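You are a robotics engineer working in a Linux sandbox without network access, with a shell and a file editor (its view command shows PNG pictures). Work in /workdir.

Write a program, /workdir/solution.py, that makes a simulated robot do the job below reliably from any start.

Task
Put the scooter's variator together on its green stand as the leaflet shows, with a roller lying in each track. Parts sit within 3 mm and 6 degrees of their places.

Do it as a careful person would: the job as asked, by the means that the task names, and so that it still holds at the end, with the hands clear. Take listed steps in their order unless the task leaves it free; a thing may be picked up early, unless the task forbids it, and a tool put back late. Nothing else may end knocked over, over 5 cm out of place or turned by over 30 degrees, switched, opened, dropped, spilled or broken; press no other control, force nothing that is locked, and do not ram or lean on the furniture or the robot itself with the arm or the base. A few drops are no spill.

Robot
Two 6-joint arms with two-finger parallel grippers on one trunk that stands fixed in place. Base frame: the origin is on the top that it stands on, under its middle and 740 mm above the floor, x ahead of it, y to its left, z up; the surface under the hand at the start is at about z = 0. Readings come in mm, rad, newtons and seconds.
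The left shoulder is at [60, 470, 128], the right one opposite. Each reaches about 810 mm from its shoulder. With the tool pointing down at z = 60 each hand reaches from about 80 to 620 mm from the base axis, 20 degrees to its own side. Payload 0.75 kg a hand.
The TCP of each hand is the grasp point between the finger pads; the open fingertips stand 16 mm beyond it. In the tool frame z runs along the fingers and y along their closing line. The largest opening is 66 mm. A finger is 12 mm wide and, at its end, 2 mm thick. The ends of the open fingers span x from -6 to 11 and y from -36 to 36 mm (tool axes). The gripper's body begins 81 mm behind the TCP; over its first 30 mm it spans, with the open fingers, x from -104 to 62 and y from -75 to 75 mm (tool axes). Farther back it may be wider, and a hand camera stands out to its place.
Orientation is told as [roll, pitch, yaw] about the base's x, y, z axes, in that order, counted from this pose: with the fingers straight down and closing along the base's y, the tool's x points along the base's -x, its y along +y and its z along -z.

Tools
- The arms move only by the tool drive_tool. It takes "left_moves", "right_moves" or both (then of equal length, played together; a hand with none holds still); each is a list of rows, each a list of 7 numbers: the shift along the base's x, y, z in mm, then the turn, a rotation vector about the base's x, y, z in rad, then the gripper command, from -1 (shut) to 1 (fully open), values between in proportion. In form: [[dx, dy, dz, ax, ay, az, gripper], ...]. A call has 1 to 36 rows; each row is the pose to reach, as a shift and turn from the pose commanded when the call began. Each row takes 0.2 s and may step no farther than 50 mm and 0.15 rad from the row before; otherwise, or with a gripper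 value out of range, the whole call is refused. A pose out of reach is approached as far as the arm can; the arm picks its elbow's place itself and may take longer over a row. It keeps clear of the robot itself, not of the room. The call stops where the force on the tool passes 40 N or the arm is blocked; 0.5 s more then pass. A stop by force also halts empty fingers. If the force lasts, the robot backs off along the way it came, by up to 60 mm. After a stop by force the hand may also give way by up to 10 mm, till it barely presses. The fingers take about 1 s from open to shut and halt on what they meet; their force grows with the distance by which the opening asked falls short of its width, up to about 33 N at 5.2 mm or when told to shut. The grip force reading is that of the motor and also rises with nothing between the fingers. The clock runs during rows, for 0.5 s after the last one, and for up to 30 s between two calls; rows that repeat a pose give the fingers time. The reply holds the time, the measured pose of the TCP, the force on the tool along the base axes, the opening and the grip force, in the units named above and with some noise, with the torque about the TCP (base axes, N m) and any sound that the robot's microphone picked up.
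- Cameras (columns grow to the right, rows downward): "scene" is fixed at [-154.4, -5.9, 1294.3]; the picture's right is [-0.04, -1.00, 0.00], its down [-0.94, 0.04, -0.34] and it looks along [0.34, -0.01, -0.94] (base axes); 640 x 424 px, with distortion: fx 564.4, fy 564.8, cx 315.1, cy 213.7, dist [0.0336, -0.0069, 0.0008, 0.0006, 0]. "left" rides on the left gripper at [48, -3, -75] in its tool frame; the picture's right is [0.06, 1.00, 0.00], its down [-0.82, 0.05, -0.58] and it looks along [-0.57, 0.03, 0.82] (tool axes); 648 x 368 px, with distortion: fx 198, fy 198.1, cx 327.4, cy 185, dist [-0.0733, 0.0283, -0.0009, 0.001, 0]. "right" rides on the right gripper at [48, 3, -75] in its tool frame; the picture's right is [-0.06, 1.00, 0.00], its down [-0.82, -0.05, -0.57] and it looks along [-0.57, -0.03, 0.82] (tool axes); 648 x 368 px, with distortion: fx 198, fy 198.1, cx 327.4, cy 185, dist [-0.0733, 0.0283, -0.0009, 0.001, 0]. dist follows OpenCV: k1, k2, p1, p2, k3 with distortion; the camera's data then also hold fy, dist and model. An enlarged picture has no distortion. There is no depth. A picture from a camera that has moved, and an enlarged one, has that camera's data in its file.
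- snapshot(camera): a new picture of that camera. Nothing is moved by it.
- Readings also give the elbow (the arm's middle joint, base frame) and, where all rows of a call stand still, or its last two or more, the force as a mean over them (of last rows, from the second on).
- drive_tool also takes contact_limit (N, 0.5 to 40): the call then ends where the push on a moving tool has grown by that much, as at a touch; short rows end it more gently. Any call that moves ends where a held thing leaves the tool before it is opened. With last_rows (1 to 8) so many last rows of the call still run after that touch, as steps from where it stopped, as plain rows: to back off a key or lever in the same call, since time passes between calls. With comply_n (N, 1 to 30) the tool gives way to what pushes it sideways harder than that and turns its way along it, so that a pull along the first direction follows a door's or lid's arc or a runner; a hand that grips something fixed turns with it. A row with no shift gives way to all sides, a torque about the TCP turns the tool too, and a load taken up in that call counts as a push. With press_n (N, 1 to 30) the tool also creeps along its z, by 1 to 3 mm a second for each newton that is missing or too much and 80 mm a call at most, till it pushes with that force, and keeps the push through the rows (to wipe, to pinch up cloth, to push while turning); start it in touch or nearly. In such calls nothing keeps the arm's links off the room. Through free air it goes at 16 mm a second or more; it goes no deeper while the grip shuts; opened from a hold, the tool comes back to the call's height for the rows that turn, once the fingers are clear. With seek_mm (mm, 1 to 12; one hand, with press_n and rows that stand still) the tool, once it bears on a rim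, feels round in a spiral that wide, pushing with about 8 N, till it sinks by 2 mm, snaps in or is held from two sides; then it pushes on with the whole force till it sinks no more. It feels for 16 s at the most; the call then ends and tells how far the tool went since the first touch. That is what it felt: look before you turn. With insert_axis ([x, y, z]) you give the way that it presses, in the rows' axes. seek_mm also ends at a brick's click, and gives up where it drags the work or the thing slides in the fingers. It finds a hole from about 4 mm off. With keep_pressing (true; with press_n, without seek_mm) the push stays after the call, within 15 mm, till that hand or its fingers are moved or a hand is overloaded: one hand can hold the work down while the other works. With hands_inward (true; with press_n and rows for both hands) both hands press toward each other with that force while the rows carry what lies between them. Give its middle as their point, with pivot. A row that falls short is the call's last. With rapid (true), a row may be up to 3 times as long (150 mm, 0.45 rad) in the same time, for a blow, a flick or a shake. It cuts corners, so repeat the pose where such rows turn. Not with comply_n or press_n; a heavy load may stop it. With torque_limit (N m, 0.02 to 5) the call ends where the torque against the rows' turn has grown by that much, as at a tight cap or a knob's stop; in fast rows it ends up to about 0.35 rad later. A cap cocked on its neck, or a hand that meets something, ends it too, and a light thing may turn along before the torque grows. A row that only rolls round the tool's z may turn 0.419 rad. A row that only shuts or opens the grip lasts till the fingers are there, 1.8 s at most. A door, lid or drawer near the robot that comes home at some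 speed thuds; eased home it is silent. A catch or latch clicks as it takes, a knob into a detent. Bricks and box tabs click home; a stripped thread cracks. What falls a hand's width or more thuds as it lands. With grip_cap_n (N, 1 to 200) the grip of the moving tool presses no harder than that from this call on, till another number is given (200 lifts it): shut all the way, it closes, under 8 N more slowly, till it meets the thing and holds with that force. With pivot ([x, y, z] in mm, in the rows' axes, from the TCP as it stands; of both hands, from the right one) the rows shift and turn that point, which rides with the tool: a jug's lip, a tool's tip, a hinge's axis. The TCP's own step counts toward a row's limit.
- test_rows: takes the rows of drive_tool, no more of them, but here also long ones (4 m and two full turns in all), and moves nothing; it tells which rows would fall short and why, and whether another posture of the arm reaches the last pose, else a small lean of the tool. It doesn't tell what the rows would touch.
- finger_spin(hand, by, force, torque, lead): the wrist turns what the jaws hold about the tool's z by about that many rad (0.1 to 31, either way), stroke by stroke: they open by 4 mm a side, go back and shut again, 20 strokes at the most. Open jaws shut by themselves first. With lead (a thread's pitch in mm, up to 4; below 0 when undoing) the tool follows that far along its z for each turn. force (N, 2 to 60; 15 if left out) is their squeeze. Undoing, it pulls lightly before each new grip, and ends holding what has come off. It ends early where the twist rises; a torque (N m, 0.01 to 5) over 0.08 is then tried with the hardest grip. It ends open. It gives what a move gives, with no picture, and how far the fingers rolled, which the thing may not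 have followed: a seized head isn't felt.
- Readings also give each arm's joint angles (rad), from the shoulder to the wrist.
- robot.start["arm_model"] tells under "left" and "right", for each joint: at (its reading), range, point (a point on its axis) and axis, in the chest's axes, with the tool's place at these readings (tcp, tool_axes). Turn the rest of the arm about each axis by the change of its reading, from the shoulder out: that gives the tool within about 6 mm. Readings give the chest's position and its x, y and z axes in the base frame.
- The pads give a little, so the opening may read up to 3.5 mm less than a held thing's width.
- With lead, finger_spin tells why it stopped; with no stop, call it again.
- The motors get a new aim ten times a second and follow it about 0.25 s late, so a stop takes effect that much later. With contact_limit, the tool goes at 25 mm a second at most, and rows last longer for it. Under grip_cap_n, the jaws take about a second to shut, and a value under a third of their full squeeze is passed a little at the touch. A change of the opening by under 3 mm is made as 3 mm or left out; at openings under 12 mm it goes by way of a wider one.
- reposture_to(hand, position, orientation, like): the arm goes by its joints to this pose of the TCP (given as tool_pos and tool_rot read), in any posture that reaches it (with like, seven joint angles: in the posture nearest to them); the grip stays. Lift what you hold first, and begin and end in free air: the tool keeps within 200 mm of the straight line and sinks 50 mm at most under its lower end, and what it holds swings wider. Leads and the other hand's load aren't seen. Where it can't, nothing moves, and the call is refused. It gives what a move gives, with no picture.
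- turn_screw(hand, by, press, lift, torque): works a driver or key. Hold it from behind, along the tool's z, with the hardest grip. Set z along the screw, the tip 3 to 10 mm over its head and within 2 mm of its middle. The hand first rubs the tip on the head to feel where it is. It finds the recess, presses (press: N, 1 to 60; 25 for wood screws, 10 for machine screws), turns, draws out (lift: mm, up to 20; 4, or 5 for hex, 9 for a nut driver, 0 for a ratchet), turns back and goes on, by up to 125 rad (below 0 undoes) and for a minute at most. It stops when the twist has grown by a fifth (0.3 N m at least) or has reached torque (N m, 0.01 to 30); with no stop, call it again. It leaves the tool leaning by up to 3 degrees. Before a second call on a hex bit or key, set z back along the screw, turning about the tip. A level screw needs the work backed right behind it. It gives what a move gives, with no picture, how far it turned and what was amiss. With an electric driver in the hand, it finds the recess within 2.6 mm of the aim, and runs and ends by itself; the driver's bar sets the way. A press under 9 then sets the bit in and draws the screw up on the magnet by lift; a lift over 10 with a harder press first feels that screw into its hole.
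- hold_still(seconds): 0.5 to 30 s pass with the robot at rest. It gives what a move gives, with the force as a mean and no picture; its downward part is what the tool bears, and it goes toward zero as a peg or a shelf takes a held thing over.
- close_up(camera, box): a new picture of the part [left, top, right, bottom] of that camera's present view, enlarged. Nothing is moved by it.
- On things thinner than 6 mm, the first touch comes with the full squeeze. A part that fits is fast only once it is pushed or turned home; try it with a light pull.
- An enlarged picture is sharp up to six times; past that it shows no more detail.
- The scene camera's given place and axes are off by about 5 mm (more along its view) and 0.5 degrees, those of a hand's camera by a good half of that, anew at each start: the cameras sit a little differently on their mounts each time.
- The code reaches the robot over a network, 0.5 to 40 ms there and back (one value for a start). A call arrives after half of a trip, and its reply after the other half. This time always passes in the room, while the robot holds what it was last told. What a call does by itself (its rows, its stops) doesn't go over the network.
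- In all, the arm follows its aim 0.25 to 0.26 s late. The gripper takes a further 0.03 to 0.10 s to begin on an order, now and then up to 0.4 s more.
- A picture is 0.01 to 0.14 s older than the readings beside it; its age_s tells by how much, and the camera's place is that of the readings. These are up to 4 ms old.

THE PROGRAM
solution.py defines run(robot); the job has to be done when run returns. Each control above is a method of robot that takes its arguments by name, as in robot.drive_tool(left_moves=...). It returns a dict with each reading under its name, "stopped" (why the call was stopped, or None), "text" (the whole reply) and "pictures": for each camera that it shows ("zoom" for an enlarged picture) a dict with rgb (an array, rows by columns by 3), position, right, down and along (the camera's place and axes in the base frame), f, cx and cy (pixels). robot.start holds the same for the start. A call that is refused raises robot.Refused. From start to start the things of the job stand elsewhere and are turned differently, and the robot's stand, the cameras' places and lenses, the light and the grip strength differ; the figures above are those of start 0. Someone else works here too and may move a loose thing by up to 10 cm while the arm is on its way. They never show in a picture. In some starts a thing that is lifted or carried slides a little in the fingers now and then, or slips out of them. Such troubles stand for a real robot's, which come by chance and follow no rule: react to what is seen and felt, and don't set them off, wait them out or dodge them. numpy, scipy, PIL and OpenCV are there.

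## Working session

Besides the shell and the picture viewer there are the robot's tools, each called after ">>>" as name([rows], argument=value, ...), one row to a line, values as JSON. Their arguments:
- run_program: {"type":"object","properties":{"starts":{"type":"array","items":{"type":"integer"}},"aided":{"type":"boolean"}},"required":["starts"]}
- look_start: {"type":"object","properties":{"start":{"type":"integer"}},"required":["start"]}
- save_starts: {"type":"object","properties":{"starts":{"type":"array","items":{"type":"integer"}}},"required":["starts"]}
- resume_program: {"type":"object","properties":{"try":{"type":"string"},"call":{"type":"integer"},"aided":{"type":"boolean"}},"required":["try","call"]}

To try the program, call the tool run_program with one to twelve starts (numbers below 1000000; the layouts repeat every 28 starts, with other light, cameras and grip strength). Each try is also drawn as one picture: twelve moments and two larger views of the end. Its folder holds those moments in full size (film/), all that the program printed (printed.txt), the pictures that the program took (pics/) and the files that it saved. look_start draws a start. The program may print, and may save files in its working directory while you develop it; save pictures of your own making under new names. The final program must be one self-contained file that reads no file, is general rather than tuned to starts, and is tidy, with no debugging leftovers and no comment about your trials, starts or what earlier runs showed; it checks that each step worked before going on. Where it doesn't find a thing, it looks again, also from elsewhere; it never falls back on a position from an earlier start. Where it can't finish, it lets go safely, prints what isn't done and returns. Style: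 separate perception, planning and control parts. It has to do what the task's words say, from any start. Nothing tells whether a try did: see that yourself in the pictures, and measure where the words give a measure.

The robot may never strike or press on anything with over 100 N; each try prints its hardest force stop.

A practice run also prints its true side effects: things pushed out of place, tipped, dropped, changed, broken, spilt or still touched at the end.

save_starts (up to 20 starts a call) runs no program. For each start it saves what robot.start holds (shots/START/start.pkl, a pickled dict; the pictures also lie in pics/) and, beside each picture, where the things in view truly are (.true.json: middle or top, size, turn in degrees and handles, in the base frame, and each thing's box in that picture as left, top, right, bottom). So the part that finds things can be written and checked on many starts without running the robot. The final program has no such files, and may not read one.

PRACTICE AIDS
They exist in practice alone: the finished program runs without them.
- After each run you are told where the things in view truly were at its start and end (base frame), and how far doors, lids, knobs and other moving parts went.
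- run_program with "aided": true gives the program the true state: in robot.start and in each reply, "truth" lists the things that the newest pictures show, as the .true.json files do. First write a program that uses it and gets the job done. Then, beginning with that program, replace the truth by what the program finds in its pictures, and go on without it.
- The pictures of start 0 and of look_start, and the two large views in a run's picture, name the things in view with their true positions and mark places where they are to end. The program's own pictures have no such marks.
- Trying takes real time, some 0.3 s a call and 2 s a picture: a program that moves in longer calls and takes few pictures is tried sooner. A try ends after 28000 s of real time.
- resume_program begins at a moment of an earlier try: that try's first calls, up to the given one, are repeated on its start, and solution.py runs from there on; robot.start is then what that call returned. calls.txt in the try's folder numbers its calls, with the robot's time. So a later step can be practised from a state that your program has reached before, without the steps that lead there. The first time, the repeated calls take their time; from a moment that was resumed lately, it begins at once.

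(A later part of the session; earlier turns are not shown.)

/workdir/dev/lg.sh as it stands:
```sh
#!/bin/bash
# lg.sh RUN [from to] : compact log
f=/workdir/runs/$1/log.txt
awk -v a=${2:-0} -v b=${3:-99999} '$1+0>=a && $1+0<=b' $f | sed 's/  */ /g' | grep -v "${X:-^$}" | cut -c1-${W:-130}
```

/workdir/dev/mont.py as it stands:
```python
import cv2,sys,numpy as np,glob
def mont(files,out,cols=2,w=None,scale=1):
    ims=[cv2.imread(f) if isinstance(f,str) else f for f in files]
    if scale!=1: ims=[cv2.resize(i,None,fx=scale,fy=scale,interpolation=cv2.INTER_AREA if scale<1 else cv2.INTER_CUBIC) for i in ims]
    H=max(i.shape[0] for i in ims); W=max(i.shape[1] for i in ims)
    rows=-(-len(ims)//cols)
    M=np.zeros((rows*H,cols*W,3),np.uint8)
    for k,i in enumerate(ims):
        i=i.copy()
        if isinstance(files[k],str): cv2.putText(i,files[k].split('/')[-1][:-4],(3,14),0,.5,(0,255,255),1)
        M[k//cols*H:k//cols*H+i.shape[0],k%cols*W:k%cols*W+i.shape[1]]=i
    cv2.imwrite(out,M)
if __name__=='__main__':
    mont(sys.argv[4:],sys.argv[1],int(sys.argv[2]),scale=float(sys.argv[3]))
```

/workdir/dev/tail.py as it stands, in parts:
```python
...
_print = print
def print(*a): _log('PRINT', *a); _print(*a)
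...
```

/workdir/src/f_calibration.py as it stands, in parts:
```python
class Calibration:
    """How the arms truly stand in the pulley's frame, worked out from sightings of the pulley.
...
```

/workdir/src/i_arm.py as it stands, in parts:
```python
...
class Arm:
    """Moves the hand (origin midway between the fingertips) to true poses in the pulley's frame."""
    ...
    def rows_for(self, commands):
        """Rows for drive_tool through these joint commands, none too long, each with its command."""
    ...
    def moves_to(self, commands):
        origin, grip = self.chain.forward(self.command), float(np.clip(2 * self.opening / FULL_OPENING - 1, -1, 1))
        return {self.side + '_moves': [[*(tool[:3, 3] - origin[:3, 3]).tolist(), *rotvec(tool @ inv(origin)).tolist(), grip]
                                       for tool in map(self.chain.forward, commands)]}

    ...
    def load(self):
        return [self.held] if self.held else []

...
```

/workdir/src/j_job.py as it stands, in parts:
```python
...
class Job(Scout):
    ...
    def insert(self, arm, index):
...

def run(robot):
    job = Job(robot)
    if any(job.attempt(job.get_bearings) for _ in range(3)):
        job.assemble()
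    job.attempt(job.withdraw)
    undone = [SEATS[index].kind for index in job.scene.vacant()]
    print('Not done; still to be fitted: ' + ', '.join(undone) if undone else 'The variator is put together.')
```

```bash
cd /workdir && cat src/i_arm.py
```

```text
# ----------------------------------------------------------------------------------------------
# Control: one arm with soft, sticking joints, its fingers and its camera
# ----------------------------------------------------------------------------------------------

FULL_OPENING = 66.
BIAS_LIMITS = np.array([5, 15, 12, 6, 7, 6]) / 1000
SHOULDER, WRIST, TIPS = np.eye(6)[1], np.eye(6)[3:], np.zeros(3)


class Trouble(Exception):
    """A step did not work out."""


class Arm:
    """Moves the hand (origin midway between the fingertips) to true poses in the pulley's frame."""

    def __init__(self, robot, side, calibration):
        self.robot, self.side, self.calibration = robot, side, calibration
        self.chain = calibration.chains[side]
        self.hand_in_camera = inv(calibration.mounts[side]) @ shift(5, 0, 13)
        self.lens = View(robot.start['pictures'][side])
        self.opening, self.bias, self.finger_score = FULL_OPENING, np.zeros(6), 0.5
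        self.held = self.grasp = None
        self.note(robot.start)
        self.command = self.q + self.resistance(self.q)[0]

    def note(self, reply):
        self.q, self.width = self.chain.joints_of(reply), reply[self.side + '_width']

    def camera(self, q=None):
        return self.calibration.camera(self.side, self.q if q is None else q)

    def hand(self, q=None):
        return self.camera(q) @ self.hand_in_camera

    def shoulder(self):
        return apply(self.calibration.base, self.chain.points[1])

    def hub(self):
        """A point in free air from which the hand gets everywhere."""
        return apply(self.calibration.base, [260, np.sign(self.chain.points[1, 1]) * 130, 150])

    def rest(self):
        """Where the hand waits, out of the other's way."""
        return self.calibration.base @ pose(DOWN, [290, np.sign(self.chain.points[1, 1]) * 400, 220])

    def joints_for(self, hand, near=None):
        """The joint readings at which the hand truly has this pose; None if it is out of reach."""
        offsets = self.calibration.offsets[self.side]
        tool = inv(self.calibration.base) @ hand @ inv(self.calibration.mounts[self.side] @ self.hand_in_camera)
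        q = self.chain.upright_posture(tool) if near is None else self.chain.solve(tool, near + offsets)
        return None if q is None else q - offsets

    def posture(self, hand):
        """The joint readings for a pose that has been planned, or that lies close by the hand."""
        q = self.joints_for(hand)
        if q is None and np.linalg.norm((hand - self.hand())[:3, 3]) < 60:
            q = self.joints_for(hand, self.q)
        if q is None:
            raise Trouble(f"a pose is out of the {self.side} arm's reach")
        return q

    def resistance(self, q):
        """How far the command has to lead each joint: against its load, and against its friction."""
        levers = -self.chain.jacobian(q)[1][5] / 100
        load = np.array([0, 5.2, 0, 0, 0, 0]) - levers * [0, 5.2, 3.7, 6, 5.5, 0]
        friction = np.array([5.2, 0, 0, 3, 3.1, 6.5]) + np.abs(levers) * [0, 2.9, 3.05, 0, 0, 0]
        return load / 1000 + self.bias, friction / 1000

    def learn(self, lag):
        self.bias = np.clip(self.bias + lag, -BIAS_LIMITS, BIAS_LIMITS)

    def rows_for(self, commands):
        """Rows for drive_tool through these joint commands, none too long, each with its command."""
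        rows, last = [], self.command
        for command in commands:
            step = pose_step(inv(self.chain.forward(last)) @ self.chain.forward(command))
            count = int(1 + max(np.linalg.norm(step[:3]) / 0.145, np.linalg.norm(step[3:]) / 48))
            rows += [last + (command - last) * k / count for k in range(1, count + 1)]
            last = command
        return rows

    def moves_to(self, commands):
        origin, grip = self.chain.forward(self.command), float(np.clip(2 * self.opening / FULL_OPENING - 1, -1, 1))
        return {self.side + '_moves': [[*(tool[:3, 3] - origin[:3, 3]).tolist(), *rotvec(tool @ inv(origin)).tolist(), grip]
                                       for tool in map(self.chain.forward, commands)]}

    def send(self, commands):
        rows = self.rows_for(commands)
        for first in range(0, len(rows), 36):
            reply = self.robot.drive_tool(**self.moves_to(rows[first:first + 36]))
            self.note(reply)
            self.command = rows[first:first + 36][-1]
            if reply['stopped']:
                self.command = self.q + self.resistance(self.q)[0]
                raise Trouble(f"the {self.side} arm was stopped: {reply['stopped']}")

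    def follow(self, path):
        """Runs through these joint readings, one a row, and leaves each joint at rest in its play."""
        commands, last, lead = [], self.q, np.zeros(6)
        for q in path:
            load, friction = self.resistance(q)
            if np.abs(q - last).max() > 1e-6:
                lead = np.clip((q - last) / 0.0005, -1, 1) * (np.abs(q - last) > 0.0002)
            commands.append(q + load + lead * friction)
            last = q
        self.send(commands + [commands[-1], last + load])

    def line(self, start, goal, slow=0.):
        """Joint readings along a straight line between two sets of them; the last `slow` mm go slowly."""
        a, b = self.hand(start)[:3, 3], self.hand(goal)[:3, 3]
        length = max(np.linalg.norm(b - a), 1e-6)
        turn = 4 * max(np.linalg.norm(rotvec(inv(self.hand(q)) @ self.hand(q + (goal - start) / 4)))
                       for q in (start, (start + goal) / 2))
        share = max(1 - slow / length, 0)
        fast, gentle = int(np.ceil(share * max(length / 38, turn / 0.125))), int(np.ceil(min(slow, length) / 3))
        path = []
        for t in np.r_[np.linspace(0, share, fast + 1)[1:], np.linspace(share, 1, gentle + 1)[1:]]:
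            between = start + (goal - start) * t
            q = self.joints_for(pose(self.hand(between)[:3, :3], a + (b - a) * t), between)
            path.append(between if q is None or np.abs(q - between).max() > 0.7 else q)
        return path

    def path_through(self, goals, slow=0.):
        path = [self.q]
        for k, goal in enumerate(goals, 1):
            q = self.posture(goal)
            path += self.line(path[-1], q, slow if k == len(goals) else 0) + [q] * (k < len(goals))
        return path[1:]

    def accepts(self, *goals):
        """Whether the robot will let the hand pass through these poses."""
        path = self.path_through(goals)[::-1]
        reply = self.robot.test_rows(**self.moves_to(path[::len(path) // 36 + 1][::-1]))
        return not any('fall short' in key for key in reply)

    def go(self, *goals, slow=0.):
        """Moves along straight lines through these poses."""
        self.follow(self.path_through(goals, slow))
        if np.linalg.norm(self.hand()[:3, 3] - goals[-1][:3, 3]) > 20:
            raise Trouble(f'the {self.side} hand did not get where it should')

    def come_down(self, *goals):
        """Ends a way with a slow descent in free air, and learns from it how far the joints sag."""
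        above = raised(goals[-1], 12)
        self.go(*goals[:-1], above, goals[-1], slow=13)
        aim = self.posture(goals[-1])
        moved = np.abs(aim - self.posture(above)) > 0.006
        self.learn(0.5 * (aim - self.q) * moved)

    def height_over(self, goal, point):
        return (apply(self.hand(), point) - apply(goal, point))[2]

    def dipped(self, by):
        """The joint readings once the shoulder alone has lowered the hand by this much."""
        return self.q + SHOULDER * 0.01 * by / (self.hand() - self.hand(self.q + 0.01 * SHOULDER))[2, 3]

    def miss(self, goal, point, q):
        """How far a point that rides with the hand is from plumb over its place, and the turn lacking (mm at 30 mm)."""
        hand = self.hand(q)
        return np.r_[(apply(goal, point) - apply(hand, point))[:2], 30 * rotvec(goal @ inv(hand))[2]]

    def wrist_step(self, goal, point, q):
        """The change of the wrist's joints, which stick least, that makes up for the miss at these readings."""
        miss = self.miss(goal, point, q)
        slopes = np.array([miss - self.miss(goal, point, q + 1e-4 * joint) for joint in WRIST]) / 1e-4
        return np.linalg.solve(slopes @ slopes.T + 20 * np.eye(3), slopes @ miss) @ WRIST

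    def sway(self, q, swing, pace, count):
        """Sways the wrist ever less widely about these readings, which frees it, and a part, from friction."""
        load, friction = self.resistance(q)
        middle = q + load + SHOULDER * friction * (q[1] > self.q[1] + 0.001)
        offsets = [(1 - k / count) * np.sign(np.cos(k * pace + np.radians([-45, 45, 135]))) for k in range(count + 1)]
        self.send([middle + swing * (offset * [0.8, 1, 1.2]) @ WRIST for offset in offsets] + [q + load])

    def trim(self, goal, point, q):
        aim = self.q + self.wrist_step(goal, point, q)
        self.sway(aim, 0.017, np.pi, 10)
        self.learn(0.3 * np.clip(aim - self.q, -0.004, 0.004) * WRIST.sum(0))

    def align(self, goal, point, tolerance, over=0.):
        """Sets the hand `over` a goal so that a point that rides with it gets there by the shoulder alone."""
        for attempt in range(10):
            height = self.height_over(goal, point)
            q = self.dipped(height * (over > 0))
            tilt, miss = angle_between(self.hand()[:3, 2], goal[:3, 2]), self.miss(goal, point, q)
            if np.linalg.norm(miss[:2]) > 4 or tilt > 0.04 or (over and not -3 < height - over < 5):
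                self.come_down(raised(goal, over))
            elif np.linalg.norm(miss) > tolerance * (1 + attempt / 4):
                self.trim(goal, point, q)
            else:
                return
        raise Trouble(f'the {self.side} hand does not settle where it should')

    def dip(self, goal, point):
        """Lowers a point that rides with the hand by the shoulder alone, so that no other joint jerks it aside."""
        height = self.height_over(goal, point)
        self.follow(np.linspace(self.q, self.dipped(height), int(abs(height) / 2.5) + 2)[1:])

    def lower(self, goal, point):
        """Takes a point that rides with the hand slowly to its place, turning only in the arm's own plane."""
        axis = self.calibration.base[:3, :3] @ self.chain.frames(self.q)[2][1]
        hand = turned(self.hand(), rot(axis * (axis @ rotvec(goal @ inv(self.hand())))))
        self.go(shift(*(apply(goal, point) - apply(hand, point))) @ hand, slow=100)

    def touch_down(self, goal):
        """Lowers the fingertips to a goal, urging them on if friction holds them a little short of it."""
        self.lower(goal, TIPS)
        short = self.height_over(goal, TIPS)
        if 1.8 < short < 8:
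            self.dip(raised(goal, -min(0.6 * short, 2.5)), TIPS)

    def ease_in(self, goal, point):
        """Presses lightly and sways while a held part stands on an edge short of its goal; tells whether it is there."""
        for swing in (0.018, 0.027):
            height = self.height_over(goal, point)
            if height > 1.8:
                q = self.dipped(min(height, 4))
                self.sway(q + self.wrist_step(goal, point, self.dipped(1)), swing, np.pi / 2, 16)
                if 3.5 < self.height_over(goal, point) < height - 2:
                    self.lower(goal, point)
        return self.height_over(goal, point) < 1.8

    def lift(self, by):
        """Raises the hand by this much, or as nearly as the arm reaches."""
        goals = (raised(self.hand(), share * by) for share in (1, 0.7, 0.4))
        goal = next((goal for goal in goals if self.joints_for(goal) is not None), None)
        if goal is not None:
            self.go(goal)

    def jump(self, q):
        """Goes to these joint readings in free air by the robot's own way, which also makes the command known."""
        q = q + self.resistance(q)[0]
        tool = self.chain.forward(q)
        angles = Rotation.from_matrix(tool[:3, :3] @ DOWN).as_euler('xyz')
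        reply = self.robot.reposture_to(hand=self.side, position=tool[:3, 3].tolist(),
                                        orientation=angles.tolist(), like=np.insert(q, 2, 0).tolist())
        self.note(reply)
        self.command = q

    def settle(self):
        """Waits for the arm, which after a wide move comes to rest later than its readings do."""
        self.note(self.robot.hold_still(seconds=3))

    def back_off(self):
        """Gets the hand up into free air and the command known again."""
        if self.hand()[2, 3] < 125:
            self.lift(35)
        self.bias = np.zeros(6)
        self.jump(self.q)

    def load(self):
        return [self.held] if self.held else []

    def let_go(self, spare):
        """Opens the fingers by this much; gives the part where it is left."""
        part, self.held = Part(self.held.kind, self.hand() @ self.held.pose), None
        self.grip(self.grasp.width + spare)
        return part

    def grip(self, opening):
        self.opening = opening
        self.send([self.command])

    def look(self, point=None, radius=None):
        """An enlarged picture that shows `radius` mm round a point, or else the whole view."""
        camera, size = self.camera(), self.lens.size
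        if point is None:
            picture = self.robot.snapshot(camera=self.side)['pictures'][self.side]
        else:
            seen = apply(inv(camera), point)
            half = size / size[1] * np.clip(radius * self.lens.f[1] / max(seen[2], 1), size[1] / 12, size[1] / 2)
            middle = np.clip(self.lens.project(seen), half, size - half)
            box = np.round(np.r_[middle - half, middle + half]).astype(int).tolist()
            picture = self.robot.close_up(camera=self.side, box=box)['pictures']['zoom']
        view = View(picture)
        view.pose, view.covers = camera, [(finger_mesh(self.width), self.hand_in_camera)]
        return view

    def measure_fingers(self):
        if self.finger_score < 0.9:
            fit = find_fingers(self.look(self.hand()[:3, 3], 33), self.hand_in_camera, self.width)
            if fit.score > self.finger_score:
                self.hand_in_camera, self.finger_score = fit.pose, fit.score

    def look_at_held(self, others=()):
        """Notes how the part lies in the fingers now; tells whether it was seen there."""
        kind, expected = self.held
        for radius in (6, 15) * (self.width > 5):
            view = self.look(apply(self.hand(), expected[:3, 3]), RADII[kind] + radius)
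            place = find_held(view, kind, self.hand(), expected, others, radius)
            if place is not None:
                self.held = Part(kind, place)
                return True
        return False
```

```bash
cd /workdir && W=170 dev/lg.sh 032_start249 118 180; sed -n 125,175p runs/032_start249/calls.txt | cut -c1-150
```

```text
118 134 pulley (-1.0,-0.5,0.2) -0.0 0.79 463
119 138 trim (0.80,0.82,0.01)
119 138 align (0.2,0.1,0.0) 7.1 (0.5,-0.4,-0.0)
120 140 dip (-0.4,-0.6,-0.6) z 58.7 F (-1,-2,-1)
121 140 held@ roller d(0.1,0.0,-0.1) turn(-0.0,1.7,-0.1) w 12.8 best 0.90
121 140 HOME roller True
122 141 grip 16.4 -> 16.8
124 142 pulley (-0.6,-0.4,0.4) 0.0 0.78 572
125 142 seat roller True (-0.5,0.6,0.0) (-0.0,-0.1,0.8) best 0.89 n 381
126 142 PLAN roller right lean 50 open 25 cost 2.00 tips (-215,103,11) spot False way 2
127 149 down (-1.1,1.2,-1.0) bias (0,-1,-1,0,2,2)
128 149 hov roller (-218,103,9) -> (-218.7,102.3,8.9) z(0.1,1.0,-0.0) yaw -151 fit 0.86 344 col 0.95
129 149 PLAN roller right lean 40 open 25 cost 2.50 tips (-213,102,8) spot (77,-203,9) way 3
130 152 down (-2.6,0.4,10.4) bias (0,7,2,0,-7,-4)
131 155 trim (0.74,1.42,-0.04)
132 158 trim (0.78,1.33,-0.03)
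133 161 trim (1.00,2.30,-0.15)
134 164 trim (0.42,1.41,-0.04)
134 164 align (0.6,1.5,-0.0) 7.8 (-0.5,-0.5,0.1)
135 165 PRINT Setback: the right hand did not get where it should
136 166 PRINT Setback: the right hand did not get where it should
137 167 PRINT Setback: the right hand did not get where it should
139 168 PLAN roller right lean -10 open 25 cost 0.37 tips (-171,127,10) spot False way 1
140 174 down (-0.1,0.5,-0.6) bias (0,-1,1,0,1,0)
141 174 hov roller (-171,127,7) -> (-171.5,124.5,9.8) z(-0.7,0.7,-0.0) yaw -85 fit 0.85 382 col 0.99
142 174 PLAN roller right lean -10 open 25 cost 0.21 tips (-171,125,13) spot False way 1
143 178 down (-0.2,-0.6,-2.9) bias (0,-3,-1,0,2,0)
143 178 align (0.2,0.6,-0.0) -2.9 (-0.3,0.0,0.0)
144 180 lower (-0.2,-1.0,0.3) z 13.1 F (-0,-1,-1)
145 181 grip 0.0 -> 12.8
147 187 down (0.5,-0.5,-0.2) bias (0,-4,1,0,-0,0)
148 187 held roller d(-0.7,0.1,0.2) turn(-0.3,8.1,0.0) w 12.8 best 0.86
149 187 pulley (0.5,0.5,0.3) 0.0 0.75 542
150 189 down (-0.2,0.2,1.4) bias (0,-2,0,0,-0,0)
151 189 held roller d(-0.1,-0.0,0.1) turn(0.1,5.1,-0.0) w 12.8 best 0.89
152 189 pulley (0.2,-0.1,0.4) 0.0 0.78 446
153 192 trim (-0.47,0.00,0.05)
154 195 trim (-0.05,0.59,0.01)
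154 195 align (-0.1,0.4,0.0) 8.0 (0.2,-0.2,-0.0)
155 198 dip (0.3,-1.4,1.1) z 60.4 F (-1,-2,-1)
156 198 held@ roller d(0.1,0.0,-0.2) turn(-0.1,0.6,-0.0) w 12.8 best 0.93
156 198 HOME roller True
157 199 grip 16.4 -> 16.8
159 200 pulley (-0.0,-0.1,0.3) -0.0 0.73 582
160 200 seat roller True (-0.7,0.4,0.2) (0.3,-0.1,1.1) best 0.88 n 365
161 200 PLAN roller right lean 45 open 25 cost 2.85 tips (-213,102,8) spot (77,-203,9) way 2
162 206 down (-1.1,-1.1,1.8) bias (0,0,-2,1,-2,1)
163 206 hov roller (-219,102,9) -> (-218.4,102.4,9.1) z(0.1,1.0,-0.0) yaw -104 fit 0.91 355 col 0.92
163 206 PLAN roller right lean 40 open 25 cost 2.54 tips (-214,102,6) spot (77,-203,9) way 3
164 209 down (-1.2,1.2,12.6) bias (0,10,2,1,-7,-5)
165 212 trim (0.84,1.56,-0.00)
166 214 trim (0.64,1.94,-0.05)
167 217 trim (1.15,1.22,0.01)
167 217 align (1.1,1.2,0.0) 12.4 (-0.4,0.1,-0.0)
168 218 PRINT Setback: the right hand did not get where it should
169 220 PRINT Setback: the right hand did not get where it should
170 221 PRINT Setback: the right hand did not get where it should
172 222 PLAN roller right lean 40 open 25 cost 0.99 tips (-146,286,11) spot False way 1
173 226 down (0.0,0.6,2.0) bias (0,1,0,-0,1,1)
174 226 hov roller (-147,288,9) -> None fit 0.01 315 col 0.00
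174 226 PRINT Setback: a roller is not where it was
179 233 grip 66.0 -> 65.8
180 233 pulley (-0.8,-0.4,0.4) -0.0 0.77 651
125 142.4 s close_up
126 142.9 s test_rows
127 149.1 s drive_tool
128 149.1 s close_up
129 150.5 s test_rows
130 152.2 s drive_tool
131 155.2 s drive_tool
132 158.1 s drive_tool
133 161.0 s drive_tool
134 163.9 s drive_tool
135 164.7 s drive_tool
136 166.0 s drive_tool
137 167.3 s drive_tool
138 168.1 s reposture_to
139 168.5 s test_rows
140 174.2 s drive_tool
141 174.3 s close_up
142 175.2 s test_rows
143 177.5 s drive_tool
144 180.0 s drive_tool
145 181.2 s drive_tool
146 182.3 s drive_tool
147 186.9 s drive_tool
148 186.9 s close_up
149 187.0 s close_up
150 189.4 s drive_tool
151 189.4 s close_up
152 189.5 s close_up
153 192.4 s drive_tool
154 195.4 s drive_tool
155 197.5 s drive_tool
156 197.5 s close_up
157 198.8 s drive_tool
158 200.3 s drive_tool
159 200.4 s close_up
160 200.4 s close_up
161 201.3 s test_rows
162 206.1 s drive_tool
163 206.1 s close_up
164 208.6 s drive_tool
165 211.5 s drive_tool
166 214.4 s drive_tool
167 217.4 s drive_tool
168 218.1 s drive_tool
169 219.5 s drive_tool
170 220.8 s drive_tool
171 221.5 s reposture_to
172 221.9 s test_rows
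173 226.1 s drive_tool
174 226.1 s close_up
175 227.9 s drive_tool
```

```bash
cd /workdir && cat src/e_chain.py src/g_terrain.py src/h_plans.py
```

```text
# ----------------------------------------------------------------------------------------------
# Kinematics
# ----------------------------------------------------------------------------------------------

SIDES = ('right', 'left')
JOINTS = [0, 1, 3, 4, 5, 6]
DOWN = np.diag([-1., 1., -1.])


def read_pose(reply, side):
    matrix = Rotation.from_euler('xyz', reply[side + '_tool_rot']).as_matrix() @ DOWN
    return pose(matrix, reply[side + '_tool_pos'])


class Chain:
    """One arm's six joints, from the robot's own model of them."""

    def __init__(self, start, side):
        model = start['arm_model'][side]
        chest = shift(*start['chest position'])
        self.side = side
        self.at, self.limits = np.array(model['at'])[JOINTS], np.array(model['range'])[JOINTS]
        self.points, self.axes = apply(chest, model['point'])[JOINTS], unit(np.array(model['axis'])[JOINTS])
        self.tool = chest @ pose(orthonormal(np.transpose(model['tool_axes'])), model['tcp'])
        self.wrist = inv(self.tool) @ np.r_[self.points[4], 1]
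        self.crosses = np.array([np.cross(np.eye(3), axis) for axis in self.axes])

    def frames(self, q):
        """The tool's pose, and a point on each joint's axis with that axis."""
        angles = (q - self.at)[:, None, None]
        turns = np.eye(3) + np.sin(angles) * self.crosses + (1 - np.cos(angles)) * self.crosses @ self.crosses
        matrix, origin, points, axes = np.eye(3), np.zeros(3), np.empty((6, 3)), np.empty((6, 3))
        for j, turn in enumerate(turns):
            points[j], axes[j] = matrix @ self.points[j] + origin, matrix @ self.axes[j]
            matrix = matrix @ turn
            origin = points[j] - matrix @ self.points[j]
        return pose(matrix, origin) @ self.tool, points, axes

    def forward(self, q):
        return self.frames(q)[0]

    def jacobian(self, q, offset=np.eye(4)):
        """The pose `offset` on the tool, and how it turns (first three rows) and shifts with each joint."""
        tool, points, axes = self.frames(q)
        place = tool @ offset
        return place, np.r_[axes.T, np.cross(axes, place[:3, 3] - points).T]

    def solve(self, goal, q):
        """The joints for a tool pose, in the posture of q; None where there are none."""
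        for _ in range(30):
            place, jacobian = self.jacobian(q)
            step = np.linalg.solve(jacobian, np.r_[rotvec(goal @ inv(place)), goal[:3, 3] - place[:3, 3]])
            size = np.abs(step).max()
            q = q + step * min(1, 0.5 / max(size, 1e-9))
            if size < 1e-4:
                return q
        return None

    def upright_posture(self, goal):
        """The joints for a tool pose with the elbow up, the wrist bent and all well within their ranges; else None."""
        wrist = goal @ self.wrist
        offset = wrist[:3] - self.points[1]
        upper, fore = np.linalg.norm(np.diff(self.points[[1, 2, 4]], axis=0), axis=1)
        if not 0.3 < np.linalg.norm(offset) / (upper + fore) < 0.975:
            return None
        azimuth = heading(offset)
        q = self.solve(goal, np.array([azimuth, 0.3, 1.3, 0, 1.5, wrap(azimuth - heading(goal[:, 1]) + np.pi / 2)]))
        if q is None:
            return None
        q = wrap(q)
        return q if q[4] > 0.1 and np.all((q > self.limits[:, 0] + 0.12) & (q < self.limits[:, 1] - 0.12)) else None

    def joints_of(self, reply):
        """The joint readings, sharpened by the finer reading of the tool's place."""
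        q = np.array(reply[self.side + '_joint angles'])[JOINTS]
        read, (place, jacobian) = read_pose(reply, self.side), self.jacobian(q)
        weighted = jacobian.T * np.repeat([1 / 0.0007 ** 2, 1 / 0.12 ** 2], 3)
        error = np.r_[rotvec(read @ inv(place)), read[:3, 3] - place[:3, 3]]
        return q + np.linalg.solve(weighted @ jacobian + np.eye(6) / 0.0006 ** 2, weighted @ error)
# ----------------------------------------------------------------------------------------------
# Planning: the room that the hand needs and the room that there is
# ----------------------------------------------------------------------------------------------

ROOMS = np.array([0, 1, 2, 5, 10])


@cache
def hand_points(opening):
    """Points on the hand, in its own frame, and for each the index of the room that it needs."""
    points = [[x, side * (opening / 2 + y), -back]
              for back in (0, 3, 6, 10, 14, 19, 25, 32, 40, 49, 59, 70, 81) for side in (-1, 1)
              for x in np.linspace(-5 - 0.367 * back, 5 + 0.226 * back, 5) for y in (0.1 * back, 1.5 + 0.366 * back)]
    for backs, xs, ys in (((92, 127), (-25, 25), (-75, 75)), ((86, 125), (35, 62), (-24, 24)),
                          ((104, 145), (-107, -45), (-32, 32)), ((150, 220), (-40, 40), (-40, 40))):
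        points += [[x, y, -back] for back in backs for x in np.linspace(*xs, 4) for y in np.linspace(*ys, 9)]
    points = np.array(points)
    return points, 2 + np.digitize(-points[:, 2], [22, 75])


class Terrain:
    """A map of how high things stand, one cell a millimetre, widened by each of the ROOMS."""

    CORNER, SIZE = np.array([-480, -640]), (860, 1440)

    def __init__(self, base, scene, without=None):
        cells = np.moveaxis(np.indices(self.SIZE, np.float32), 0, -1) + self.CORNER.astype(np.float32)

        def distance(point):
            return np.hypot(cells[..., 0] - point[0], cells[..., 1] - point[1])
        height = (BOARD_TOP * on_board(cells)).astype(np.float32)
        for mesh, place in [(RAILS, np.eye(4)), *scene.bodies(without)]:
            height = np.maximum(height, self.tops(mesh, place))
        foot, half = (shift(165), 280) if scene.leaflet is None else (scene.leaflet, LEAFLET_WIDTH / 2 + 3)
        behind, beside = np.moveaxis((cells - foot[:2, 3]) @ foot[:2, :2], -1, 0)
        card = LEAFLET_SLOPE * (behind + 3) * (np.abs(beside) < half)
        to_mast = distance(base[:3, 3])
        mast = np.select([to_mast < 22, to_mast < 40, to_mast < 50], [2000, 115, 50])
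        feet = [np.select([r < 70, r < 125], [200, 30]) for r in (distance(apply(base, [60, y, 0])) for y in (-470, 470))]
        self.height = np.max([height, card, mast, *feet], axis=0).astype(np.float32)
        self.widened = np.array([cv2.dilate(self.height, cv2.getStructuringElement(cv2.MORPH_ELLIPSE, (2 * r + 1,) * 2))
                                 for r in ROOMS])

    def tops(self, mesh, place):
        corners = apply(place, mesh.vertices)[mesh.faces[mesh.normals @ place[2, :3] > 0.02]]
        height = np.zeros(self.SIZE, np.float32)
        for face in corners[np.argsort(corners[..., 2].max(1))]:
            cv2.fillConvexPoly(height, np.round(face[:, :2] - self.CORNER).astype(np.int32)[:, ::-1].copy(),
                               float(face[:, 2].max()))
        return height

    def cell(self, points):
        return tuple(np.clip(np.round(points[..., :2] - self.CORNER).astype(int), 0, np.array(self.SIZE) - 1).T)

    def headroom(self, points, rooms):
        """By how much each of these points clears what is under and beside it."""
        return points[:, 2] - self.widened[(rooms, *self.cell(points))] - 0.7 * ROOMS[rooms]

    def level_floor(self, point, radius):
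        """The floor's height if it is flat and bare this far round a point, else None."""
        i, j = self.cell(point)
        patch = self.height[i - radius:i + radius + 1, j - radius:j + radius + 1]
        return float(patch.max()) if patch.size and np.ptp(patch) < 0.1 and patch.max() < BOARD_TOP + 1 else None
# ----------------------------------------------------------------------------------------------
# Planning: grasps, places to set a part down, and ways. Poses are the hand's, in the pulley's frame.
# ----------------------------------------------------------------------------------------------

HOVER = 24.

# A plan takes a part by `grasp` and carries it to `hover`, over a free `spot` or else over the seat.
Grasp = namedtuple('Grasp', 'hand width opening lean cost')
Plan = namedtuple('Plan', 'arm grasp hover spot')


def hand_axes(yaw, lean):
    """The hand pointing down, leaned so that its tips point along the yaw."""
    return rot_z(yaw) @ rot(-Y * lean) @ DOWN


def raised(place, by):
    return shift(z=by) @ place


def stands(kind, axes):
    """Whether a part lies on one of its ends, not on its side."""
    return kind == 'plate' or abs(axes[2, 2]) > 0.7


def turns_left(kind, axes):
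    """How many quarter turns a part lacks of lying as it will in the pulley."""
    if kind == 'roller':
        return int(stands(kind, axes))
    return 2 * int(axes[2, 2] < 0 and kind in SPINS) if stands(kind, axes) else 1


def stance(part):
    """Axes of the part as it lies: z up, and x along its own z unless that stands upright."""
    axes, standing = part.pose[:3, :3], stands(*part)
    along = axes[:, 0 if standing else 2]
    if part.kind == 'slide' or standing:
        k = 2 if standing else np.argmax(np.abs(axes[2, :2]))
        up = axes[:, k] * np.sign(axes[2, k])
    else:
        up = unit(Z - along * along[2])
    return np.c_[along, np.cross(up, along), up]


def grasps(part, for_seat):
    """The ways to take a part: those fit for seating it, or else all that hold it safely."""
    kind, frame, mesh = part.kind, stance(part), MESHES[part.kind]
    standing = stands(*part)
    yaws = range(0, 360, 15 if standing and kind != 'slide' else 90)
    leans = (0, 10, -10, 20, -20) + (30, -30, 40, -40, 45, -45, 50, -50) * (kind != 'plate')
    depths = {'collar': (1, -1.5), 'plate': (2.3,), 'slide': (1.5, -1.5)}.get(kind, (3.5, 1))
    if for_seat:
        yaws = {'roller': (90, 270), 'slide': (0, 180)}.get(kind, yaws)
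        leans = leans if kind == 'roller' else (0,)
        depths = {'boss': (-2.5,), 'roller': (-3,), 'slide': (-1,)}.get(kind, depths[:1])
    anchors = [apply(part.pose, Z * 6.5 * (kind == 'plate'))]
    if kind == 'boss':
        anchors = [part.pose[:3, 3] + way * 9 for way in ([frame[:, 2]] if standing else [frame[:, 0], -frame[:, 0]])]
    for yaw, lean in product(np.radians(yaws), np.radians(leans)):
        axes = frame @ hand_axes(yaw, lean)
        width = 22.9 if kind == 'plate' else np.ptp(mesh.vertices @ (part.pose[:3, :3].T @ axes[:, 1]))
        safe_depths = depths if kind in ('slide', 'collar') or abs(lean) > 0.5 else depths[:1]
        flat_faces = kind == 'slide' or abs(axes[:, 1] @ part.pose[:3, 2]) > 0.7
        play = (0, 3.5, -3.5, 6.5, -6.5) if not for_seat and (flat_faces or not standing) else (0,)
        for anchor, depth, aside, spare in product(anchors if width < 30 else [], safe_depths, play, (11, 6)):
            cost = (abs(lean) + 0.5 * (spare < 8) + 0.3 * (kind == 'slide' and width > 11.6)
                    + 0.2 * depths.index(depth) + 0.1 * abs(aside))
            tips = anchor + depth * axes[:, 2] + aside * np.cross(axes[:, 1], frame[:, 2])
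            yield Grasp(pose(axes, tips), width, width + spare, lean, cost)


def pinches(part):
    """The ways to take a part that lies anyhow: by any two opposite sides, towards their upper end."""
    axes, points = part.pose[:3, :3], MESHES[part.kind].vertices @ part.pose[:3, :3].T
    top = axes[:, 2] * np.copysign(1, axes[2, 2])
    upper = {'slide': 3 * Z, 'collar': 2 * top, 'roller': 4 * top, 'boss': 12 * top * top[2]}[part.kind]
    spins = np.radians(range(0, 360, 90 if part.kind == 'slide' else 10))
    lines = [(axes @ rot_z(spin) @ X, upper) for spin in spins] + [(way * top, 5 * Z) for way in (1, -1)]
    for (closing, anchor), lean, depth, spare in product(lines, np.radians(range(-30, 31, 15)), (6, 4, 2), (9, 6, 3.5)):
        width, ahead = np.ptp(points @ closing), rot(closing * lean) @ unit(closing * closing[2] - Z)
        if abs(closing[2]) < 0.65 and width < 30:
            hand = pose(np.c_[np.cross(closing, ahead), closing, ahead], part.pose[:3, 3] + anchor + depth * ahead)
            yield Grasp(hand, width, width + spare, 0, angle_between(ahead, -Z) + 1 / depth + 2 / spare)


def drawn_back(hand, by):
    """The hand raised in the plane of its pads, so that they keep clear of what lies between them."""
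    return shift(*by * unit(Z - hand[:3, 1] * hand[2, 1])) @ hand


def seatings(seat, held):
    """The poses of the hand that put a part, held in it at this pose, in its seat."""
    if seat.kind == 'roller':
        both = [hand_axes(heading(seat.pose[:, 0]) + flip, 0) for flip in (0, np.pi)]
        return [pose(axes, seat.pose[:3, 3] - axes @ held[:3, 3]) for axes in both]
    if held[2, 2] > 0:
        held = held @ UPSIDE_DOWN
    spins = SPINS.get(seat.kind, np.radians(range(0, 360, 30)))
    return [seat.pose @ pose(rot_z(spin)) @ inv(held) for spin in spins]


def strain(arm, hand):
    """How awkward a pose is to work at and to lift from; None if it is out of reach or the wrist too straight."""
    q, lifted = arm.joints_for(hand), arm.joints_for(raised(hand, HOVER + 15))
    if q is None or lifted is None or min(q[4], lifted[4]) < 0.4:
        return None
    return 0.04 * q[5] ** 2 + 0.1 * q[3] ** 2 + max(0.7 - q[4], 0) + max(1 - q[2], 0) + 0.05 * np.abs(q - arm.q).sum()


class Planner:
    """Plans the next move of one part among the others; after `failures` with it, in other ways."""

    def __init__(self, arms, terrain, part, failures=0):
        self.arms, self.terrain, self.part, self.failures = arms, terrain, part, failures
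        self.spots, self.astray = {}, on_pulley(part.pose[:3, 3])
        lowest = apply(part.pose, MESHES[part.kind].vertices)[:, 2].min()
        self.sunk = np.clip(min(terrain.height[terrain.cell(part.pose[:3, 3])], BOARD_TOP) - lowest, 0, 9)

    def has_room(self, hand, opening, least=0):
        points, rooms = hand_points(round(opening))
        return self.terrain.headroom(apply(hand, points), np.maximum(rooms, least)).min() > 0

    def reachable_grasps(self, arm, for_seat):
        options = pinches(self.part) if self.astray and self.part.kind != 'plate' else grasps(self.part, for_seat)
        rated = [(strain(arm, grasp.hand), grasp) for grasp in options
                 if self.has_room(drawn_back(grasp.hand, self.sunk + HOVER * self.astray), grasp.opening + 8 * self.astray)]
        whims = np.random.default_rng(self.failures).uniform(0, 0.5 * self.failures, len(rated))
        return sorted((grasp._replace(cost=grasp.cost + cost + whim + self.crowding(grasp))
                       for (cost, grasp), whim in zip(rated, whims) if cost is not None), key=lambda grasp: grasp.cost)

    def crowding(self, grasp):
        """How tight a grasp is. In the pulley the fingers may have to brush past things."""
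        if not self.astray:
            return 0.7 * (not self.has_room(raised(grasp.hand, self.sunk + 2.2), grasp.opening, 3))
        points = apply(grasp.hand, hand_points(round(grasp.opening))[0])
        return sum(weight * np.clip(-self.terrain.headroom(points, room), 0, 3).sum()
                   for room, weight in enumerate((0.15, 0.04, 0.02)))

    def plans(self, seat):
        """Plans that bring the part nearer to its seat, or out of the pulley if it is astray there; the best first."""
        lacking = 0 if self.astray else turns_left(self.part.kind, self.part.pose)
        direct = () if lacking or self.astray else islice(self.seating_plans(seat), 10)
        if self.failures < 2:
            yield from direct
        options = [(arm, grasp) for arm in self.arms for grasp in self.reachable_grasps(arm, False)]
        for turning, handy in ((True, True), (True, False), (False, True)) if lacking else ((False, True),):
            rated = [(grasp.cost + (grasp.lean - turn) ** 2 * turning + grasp.lean ** 2 * turning
                      + 0.15 * self.arms.index(arm), turn, arm, grasp)
                     for arm, grasp in options for turn in ((-np.pi / 2, np.pi / 2) if turning else (0,))
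                     if not turning or self.helps(grasp, turn, lacking)]
            for _, turn, arm, grasp in sorted(rated, key=lambda entry: entry[0]):
                spots = [spot for spot in self.free_spots(arm, handy)
                         if turning or np.linalg.norm(spot - self.part.pose[:3, 3]) > 50]
                end = self.set_down(arm, inv(grasp.hand) @ self.part.pose, grasp.lean - turn, grasp.opening, spots)
                if end:
                    yield Plan(arm, grasp, raised(end[0], 10), end[1])
        yield from direct

    def seating_plans(self, seat):
        arm, clear = self.arms[0], SHAFT_TOP + 12 - apply(seat.pose, MESHES[seat.kind].vertices)[:, 2].min()
        for grasp in self.reachable_grasps(arm, True):
            rated = [(strain(arm, raised(hand, seat.entry)), hand)
                     for hand in seatings(seat, inv(grasp.hand) @ self.part.pose)]
            rated = [entry for entry in rated if entry[0] is not None]
            if rated:
                yield Plan(arm, grasp, raised(min(rated, key=lambda entry: entry[0])[1], clear), None)

    def helps(self, grasp, turn, lacking):
        """Whether this quarter turn about the closing line sets the part more nearly right, fingers on top."""
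        after = pose(hand_axes(0, grasp.lean - turn)) @ inv(grasp.hand) @ self.part.pose
        return (abs(grasp.lean - turn) < 0.9 and turns_left(self.part.kind, after) < lacking
                and (self.part.kind != 'boss' or after[2, 3] < 0))

    def free_spots(self, arm, handy):
        """Bare places that this arm reaches, and the seating arm too if they are to be `handy`."""
        if (arm, handy) not in self.spots:
            shoulders = [a.shoulder() for a in ((arm, self.arms[0]) if handy else (arm,))]
            rated = []
            for x, y in product(range(130, 460, 12), range(-330, 330, 12)):
                spot = apply(arm.calibration.base, [x, y, 0])
                farthest = max(np.linalg.norm((spot - shoulder)[:2]) for shoulder in shoulders)
                floor = self.terrain.level_floor(spot, RADII[self.part.kind] + 8) if farthest < 560 else None
                if floor is not None:
                    crowded = sum(self.terrain.level_floor(spot, radius) is None for radius in (28, 36, 44))
                    cost = max(farthest - 500, 0) + 15 * crowded + 0.15 * np.linalg.norm(spot) + max(200 - x, 0)
                    rated.append((cost, np.r_[spot[:2], floor]))
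            self.spots[arm, handy] = [spot for _, spot in sorted(rated, key=lambda entry: entry[0])][:60]
        return self.spots[arm, handy]

    def trouble_ahead(self, place):
        """How awkward the seating arm will find it to stand the part up, if it is left lying on its side like this."""
        if stands(self.part.kind, place) or self.part.kind == 'roller':
            return 0
        tops = [place[:3, 2]] if self.part.kind == 'slide' else [place[:3, 2], -place[:3, 2]]
        hands = [pose(hand_axes(heading(-way * top), way * 0.75), place[:3, 3]) for top in tops for way in (1, -1)]
        strains = [strain(self.arms[0], hand) for hand in hands if self.has_room(raised(hand, 4), 23)]
        return min(filter(None, strains), default=9)

    def set_down(self, arm, held, lean, opening, spots, drop=0.):
        """The hand's pose that sets the part down with this lean and the free spot for it, or None."""
        rated = []
        for spot in spots:
            for yaw in heading(spot - arm.shoulder()) + np.radians(range(0, 360, 30)):
                hand = resting(self.part.kind, held, hand_axes(yaw, lean), spot + drop * Z)
                cost = strain(arm, hand) if self.has_room(hand, opening) else None
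                if cost is not None:
                    rated.append((cost + self.trouble_ahead(hand @ held), hand, spot))
            if any(cost < 9 for cost, *_ in rated):
                break
        return min(rated, key=lambda entry: entry[0])[1:] if rated else None


def resting(kind, held, axes, spot):
    """The hand's pose, with about these axes, in which the held part rests squarely on a spot."""
    axes = swing(stance(Part(kind, pose(axes) @ held))[:, 2], Z) @ axes
    part = pose(axes) @ held
    lowest = apply(part, MESHES[kind].vertices)[:, 2].min()
    return pose(axes, spot - np.r_[part[:2, 3], lowest])


def route(arm, terrain, start, goal, opening, load=()):
    """Poses to pass on the way to a goal so that the hand and its load stay clear; None if there are none."""
    if arm.joints_for(goal) is None:
        return None
    points = np.vstack([hand_points(opening)[0]] + [apply(part.pose, MESHES[part.kind].vertices[::3]) for part in load])

    def at_least(place, height):
        return raised(place, max(height - place[2, 3], 0))

    def is_clear(way):
        joints = [arm.q if np.allclose(place, arm.hand()) else arm.joints_for(place) for place in way]
        if any(q is None for q in joints):
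            return False
        path = np.array([joints[0]] + [q for a, b in zip(joints, joints[1:]) for q in arm.line(a, b)])
        hands = [arm.hand(a + (b - a) * t) for a, b in zip(path, path[1:]) for t in (0.3, 0.7, 1)]
        return all(terrain.headroom(apply(hand, points), len(ROOMS) - 1).min() > 4 for hand in hands)
    heights = sorted(product((0, 55, 75, 105, 140, 180), repeat=2), key=lambda pair: sum(pair) + abs(pair[0] - pair[1]) / 3)
    for vias in ([], [pose(end[:3, :3], arm.hub()) for end in (start, goal)]):
        tried = set()
        for pair in heights:
            first, last = at_least(start, pair[0]), at_least(goal, pair[1])
            if (first[2, 3], last[2, 3]) not in tried and is_clear([first, *vias, last]):
                return [first] * int(first[2, 3] > start[2, 3]) + [*vias, last] + [goal] * int(last[2, 3] > goal[2, 3])
            tried.add((first[2, 3], last[2, 3]))
    return None


def vantage(arm, target, distance, yaw, slant, off=10):
    """The hand's pose whose camera sees a target from this far and this slant, `off` degrees beside its tips' way."""
    yaw, slant, off = np.radians([yaw, slant, off])
    axes = hand_axes(yaw, slant - off)
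    camera = np.asarray(target) - distance * hand_axes(yaw, slant)[:, 2]
    return pose(axes, camera - axes @ inv(arm.hand_in_camera)[:3, 3])
```

```bash
cd /workdir && cat dev/lib.py | head -40; cat > /tmp/s.py <<'E'
import sys,pickle; sys.path.insert(0,'/workdir/dev')
import numpy as np
np.set_printoptions(precision=3,suppress=True,linewidth=200)
S=pickle.load(open('/workdir/runs/032_start249/sends.pkl','rb'))
for n,side,c,q,b,f in S:
    if 127<=n<=140 or 162<=n<=173: print(n,side,len(c),'cmd',c[-1],'q-c',q-c[-1],'F',f[3:])
E
python /tmp/s.py; ls runs/032_start249/film runs/032_start249/pics | head -30
```

```text
import glob as _g
for _f in sorted(_g.glob('/workdir/src/*.py')):
    exec(compile(open(_f).read(),_f,'exec'),globals())
import pickle,json,glob,time
np.set_printoptions(precision=2,suppress=True,linewidth=200)
def overlay(view,bodies,covers=(),scale=1,gamma=0.7,cols=((0,0,255),(255,255,0),(255,0,255),(0,255,0),(0,255,255)),text=None):
    im=((view.rgb[...,::-1]/255.)**gamma*255).astype(np.uint8)
    im=cv2.resize(im,None,fx=scale,fy=scale,interpolation=cv2.INTER_CUBIC)
    for k,(m,T) in enumerate(bodies):
        P,_=edge_samples(view,m,T,[b for j,b in enumerate(bodies) if j!=k]+list(covers),count=300)
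        if not len(P): continue
        for u in (view.project(apply(T,P))+.5)*scale-.5:
            cv2.circle(im,tuple(int(x) for x in np.round(u*8)),6 if scale>1 else 3,cols[k%len(cols)],-1,cv2.LINE_AA,3)
    if text: cv2.putText(im,text,(3,im.shape[0]-6),0,.5,(0,255,255),1)
    return im
from mont import mont
def truth(k):
    out=[]
    for f in sorted(glob.glob(f'/workdir/shots/{k%28}/pics/*.true.json')):
        for x in json.load(open(f))['things']:
            if not any(y['name']==x['name'] and y['centre']==x['centre'] for y in out): out.append(x)
    return out
127 right 28 cmd [ 1.263  0.733  1.255  0.827  1.471 -2.052] q-c [ 0.003  0.022  0.008 -0.007 -0.007 -0.002] F [ 2.2  8.1 -1.3]
130 right 10 cmd [ 1.303  0.628  1.364  0.709  1.311 -2.017] q-c [ 0.004  0.005  0.004 -0.005  0.012  0.01 ] F [0.1 1.7 3.3]
131 right 12 cmd [ 1.307  0.62   1.36   0.696  1.313 -2.003] q-c [ 0.     0.013  0.008 -0.006  0.012  0.009] F [-0.4 -4.4  0.5]
132 right 12 cmd [ 1.307  0.621  1.361  0.695  1.312 -2.004] q-c [-0.     0.013  0.007 -0.006  0.012  0.009] F [ 0.4 -0.1  0.4]
133 right 12 cmd [ 1.307  0.621  1.361  0.695  1.312 -2.005] q-c [ 0.     0.013  0.007 -0.007  0.016  0.009] F [-1.3 -2.5  0.9]
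134 right 12 cmd [ 1.307  0.621  1.361  0.695  1.312 -2.005] q-c [ 0.     0.013  0.008 -0.008  0.011  0.01 ] F [ 1.  -0.6 -0.4]
135 right 13 cmd [ 1.307  0.673  1.383  0.707  1.258 -2.055] q-c [ 0.    -0.039 -0.015 -0.02   0.064  0.06 ] F [1.4 3.6 2.6]
136 right 3 cmd [ 1.307  0.573  1.321  0.684  1.385 -1.944] q-c [-0.    -0.015 -0.032 -0.008  0.068  0.061] F [ 2.8  6.3 -0.1]
137 right 3 cmd [ 1.307  0.516  1.213  0.68   1.523 -1.827] q-c [-0.    -0.003 -0.054 -0.005  0.076  0.068] F [2.  6.8 0.4]
140 right 26 cmd [1.43  0.745 0.984 0.136 1.463 0.541] q-c [-0.     0.024  0.009 -0.    -0.002  0.001] F [ 0.3  2.5 -1. ]
162 right 21 cmd [ 1.276  0.654  1.36   0.785  1.347 -2.071] q-c [ 0.     0.017  0.014 -0.004  0.    -0.002] F [-2.  -4.3 -0.7]
164 right 9 cmd [ 1.306  0.631  1.365  0.711  1.302 -2.02 ] q-c [ 0.001  0.     0.003 -0.005  0.017  0.011] F [0.  0.2 3.4]
165 right 12 cmd [ 1.307  0.622  1.36   0.704  1.316 -2.006] q-c [ 0.     0.01   0.008 -0.007  0.013  0.012] F [ 0.6 -3.5 -1.1]
166 right 12 cmd [ 1.307  0.622  1.361  0.703  1.315 -2.007] q-c [ 0.     0.01   0.007 -0.009  0.014  0.012] F [-1.8 -3.9  0.8]
167 right 12 cmd [ 1.307  0.622  1.36   0.703  1.316 -2.005] q-c [-0.     0.01   0.007 -0.004  0.012  0.01 ] F [ 0.6  0.5 -0.4]
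168 right 15 cmd [ 1.306  0.68   1.387  0.72   1.255 -2.064] q-c [ 0.001 -0.048 -0.015 -0.021  0.071  0.067] F [1.3 5.1 2.5]
169 right 3 cmd [ 1.307  0.574  1.324  0.695  1.388 -1.945] q-c [ 0.002 -0.017 -0.053 -0.014  0.088  0.08 ] F [ 1.5  5.5 -0.3]
170 right 3 cmd [ 1.309  0.519  1.19   0.687  1.548 -1.808] q-c [ 0.     0.001 -0.075 -0.006  0.089  0.077] F [2.7 6.8 1.4]
173 right 18 cmd [ 1.354  0.88   0.852  0.543  0.812 -0.859] q-c [ 0.     0.027  0.015 -0.004  0.003 -0.001] F [-1.7 -8.5 -2.3]
runs/032_start249/film:
00_0s.png
01_24s.png
02_62s.png
03_87s.png
04_112s.png
05_161s.png
06_209s.png
07_293s.png
08_363s.png
09_450s.png
10_626s.png
11_692s.png

runs/032_start249/pics:
000_left.json
000_left.png
000_right.json
000_right.png
000_scene.json
000_scene.png
005_right.json
005_right.png
006_zoom.json
006_zoom.png
009_zoom.json
009_zoom.png
010_zoom.json
010_zoom.png
014_zoom.json
```

View /workdir/runs/032_start249/film/05_161s.png

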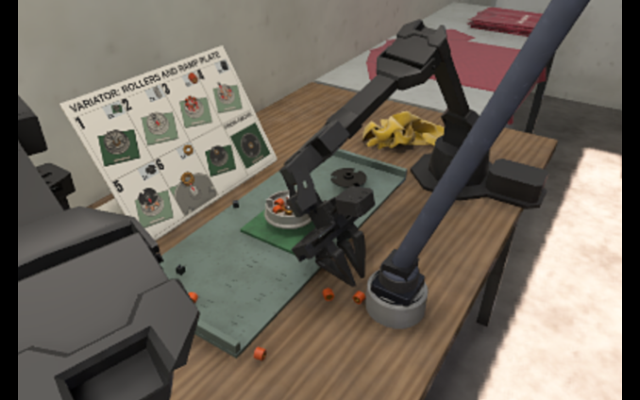

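View /workdir/runs/032_start249/film/06_209s.png

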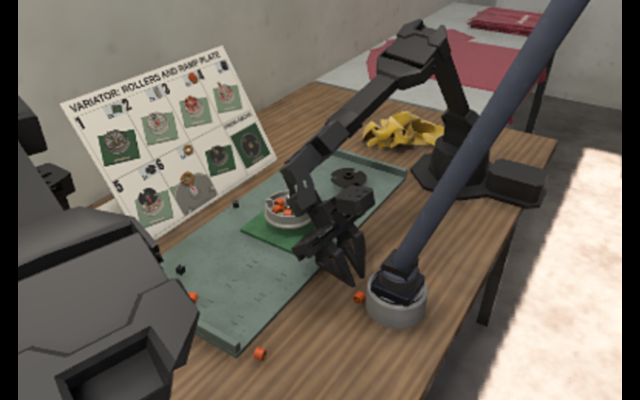

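```bash
cd /workdir && cat dev/build.py; python - <<'E'
import pickle,numpy as np
S=pickle.load(open('/workdir/runs/032_start249/sends.pkl','rb'))
d={n:c.tolist() for n,side,c,q,b,f in S if 127<=n<=137}
st=pickle.load(open('/workdir/shots/25/start.pkl','rb')) if False else None
open('/tmp/x_rep.py','w').write('''
_D=%r
def run(robot):
    print([k for k in robot.start.keys()])
    import pickle
    st=pickle.load(open('/workdir/shots/25/start.pkl','rb')) if 'arm_model' not in robot.start else robot.start
    cal=Calibration(st); 
    arm=Arm.__new__(Arm); arm.robot=robot; arm.side='right'; arm.chain=cal.chains['right']; arm.opening=33.
    arm.command=np.array(_D[127][-1])
    def show(r): _print(r['text'][:700].replace('\\n',' | ')); _print([k for k in r.keys() if not k.startswith(('left','right'))])
    rows=arm.rows_for([np.array(c) for c in _D[130]])
    rows2=rows+[np.array(c) for c in _D[135]]
    show(robot.test_rows(**arm.moves_to(rows2)))
    for n in (130,135):
        rows=arm.rows_for([np.array(c) for c in _D[n]])
        r=robot.drive_tool(**arm.moves_to(rows)); arm.command=rows[-1]; show(r)
''' % d)
E
python dev/build.py /tmp/x_rep.py
```

```text
import glob,sys
src='\n\n'.join(open(f).read().rstrip('\n')+'\n' for f in sorted(glob.glob('/workdir/src/*.py')))
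if 'final' not in sys.argv: src+=open('/workdir/dev/tail.py').read()
for a in sys.argv[1:]:
    if a.endswith('.py'): src+=open(a).read()
open('/workdir/solution.py','w').write(src); compile(src,'solution.py','exec'); print(src.count('\n'),'lines')
2108 lines
```

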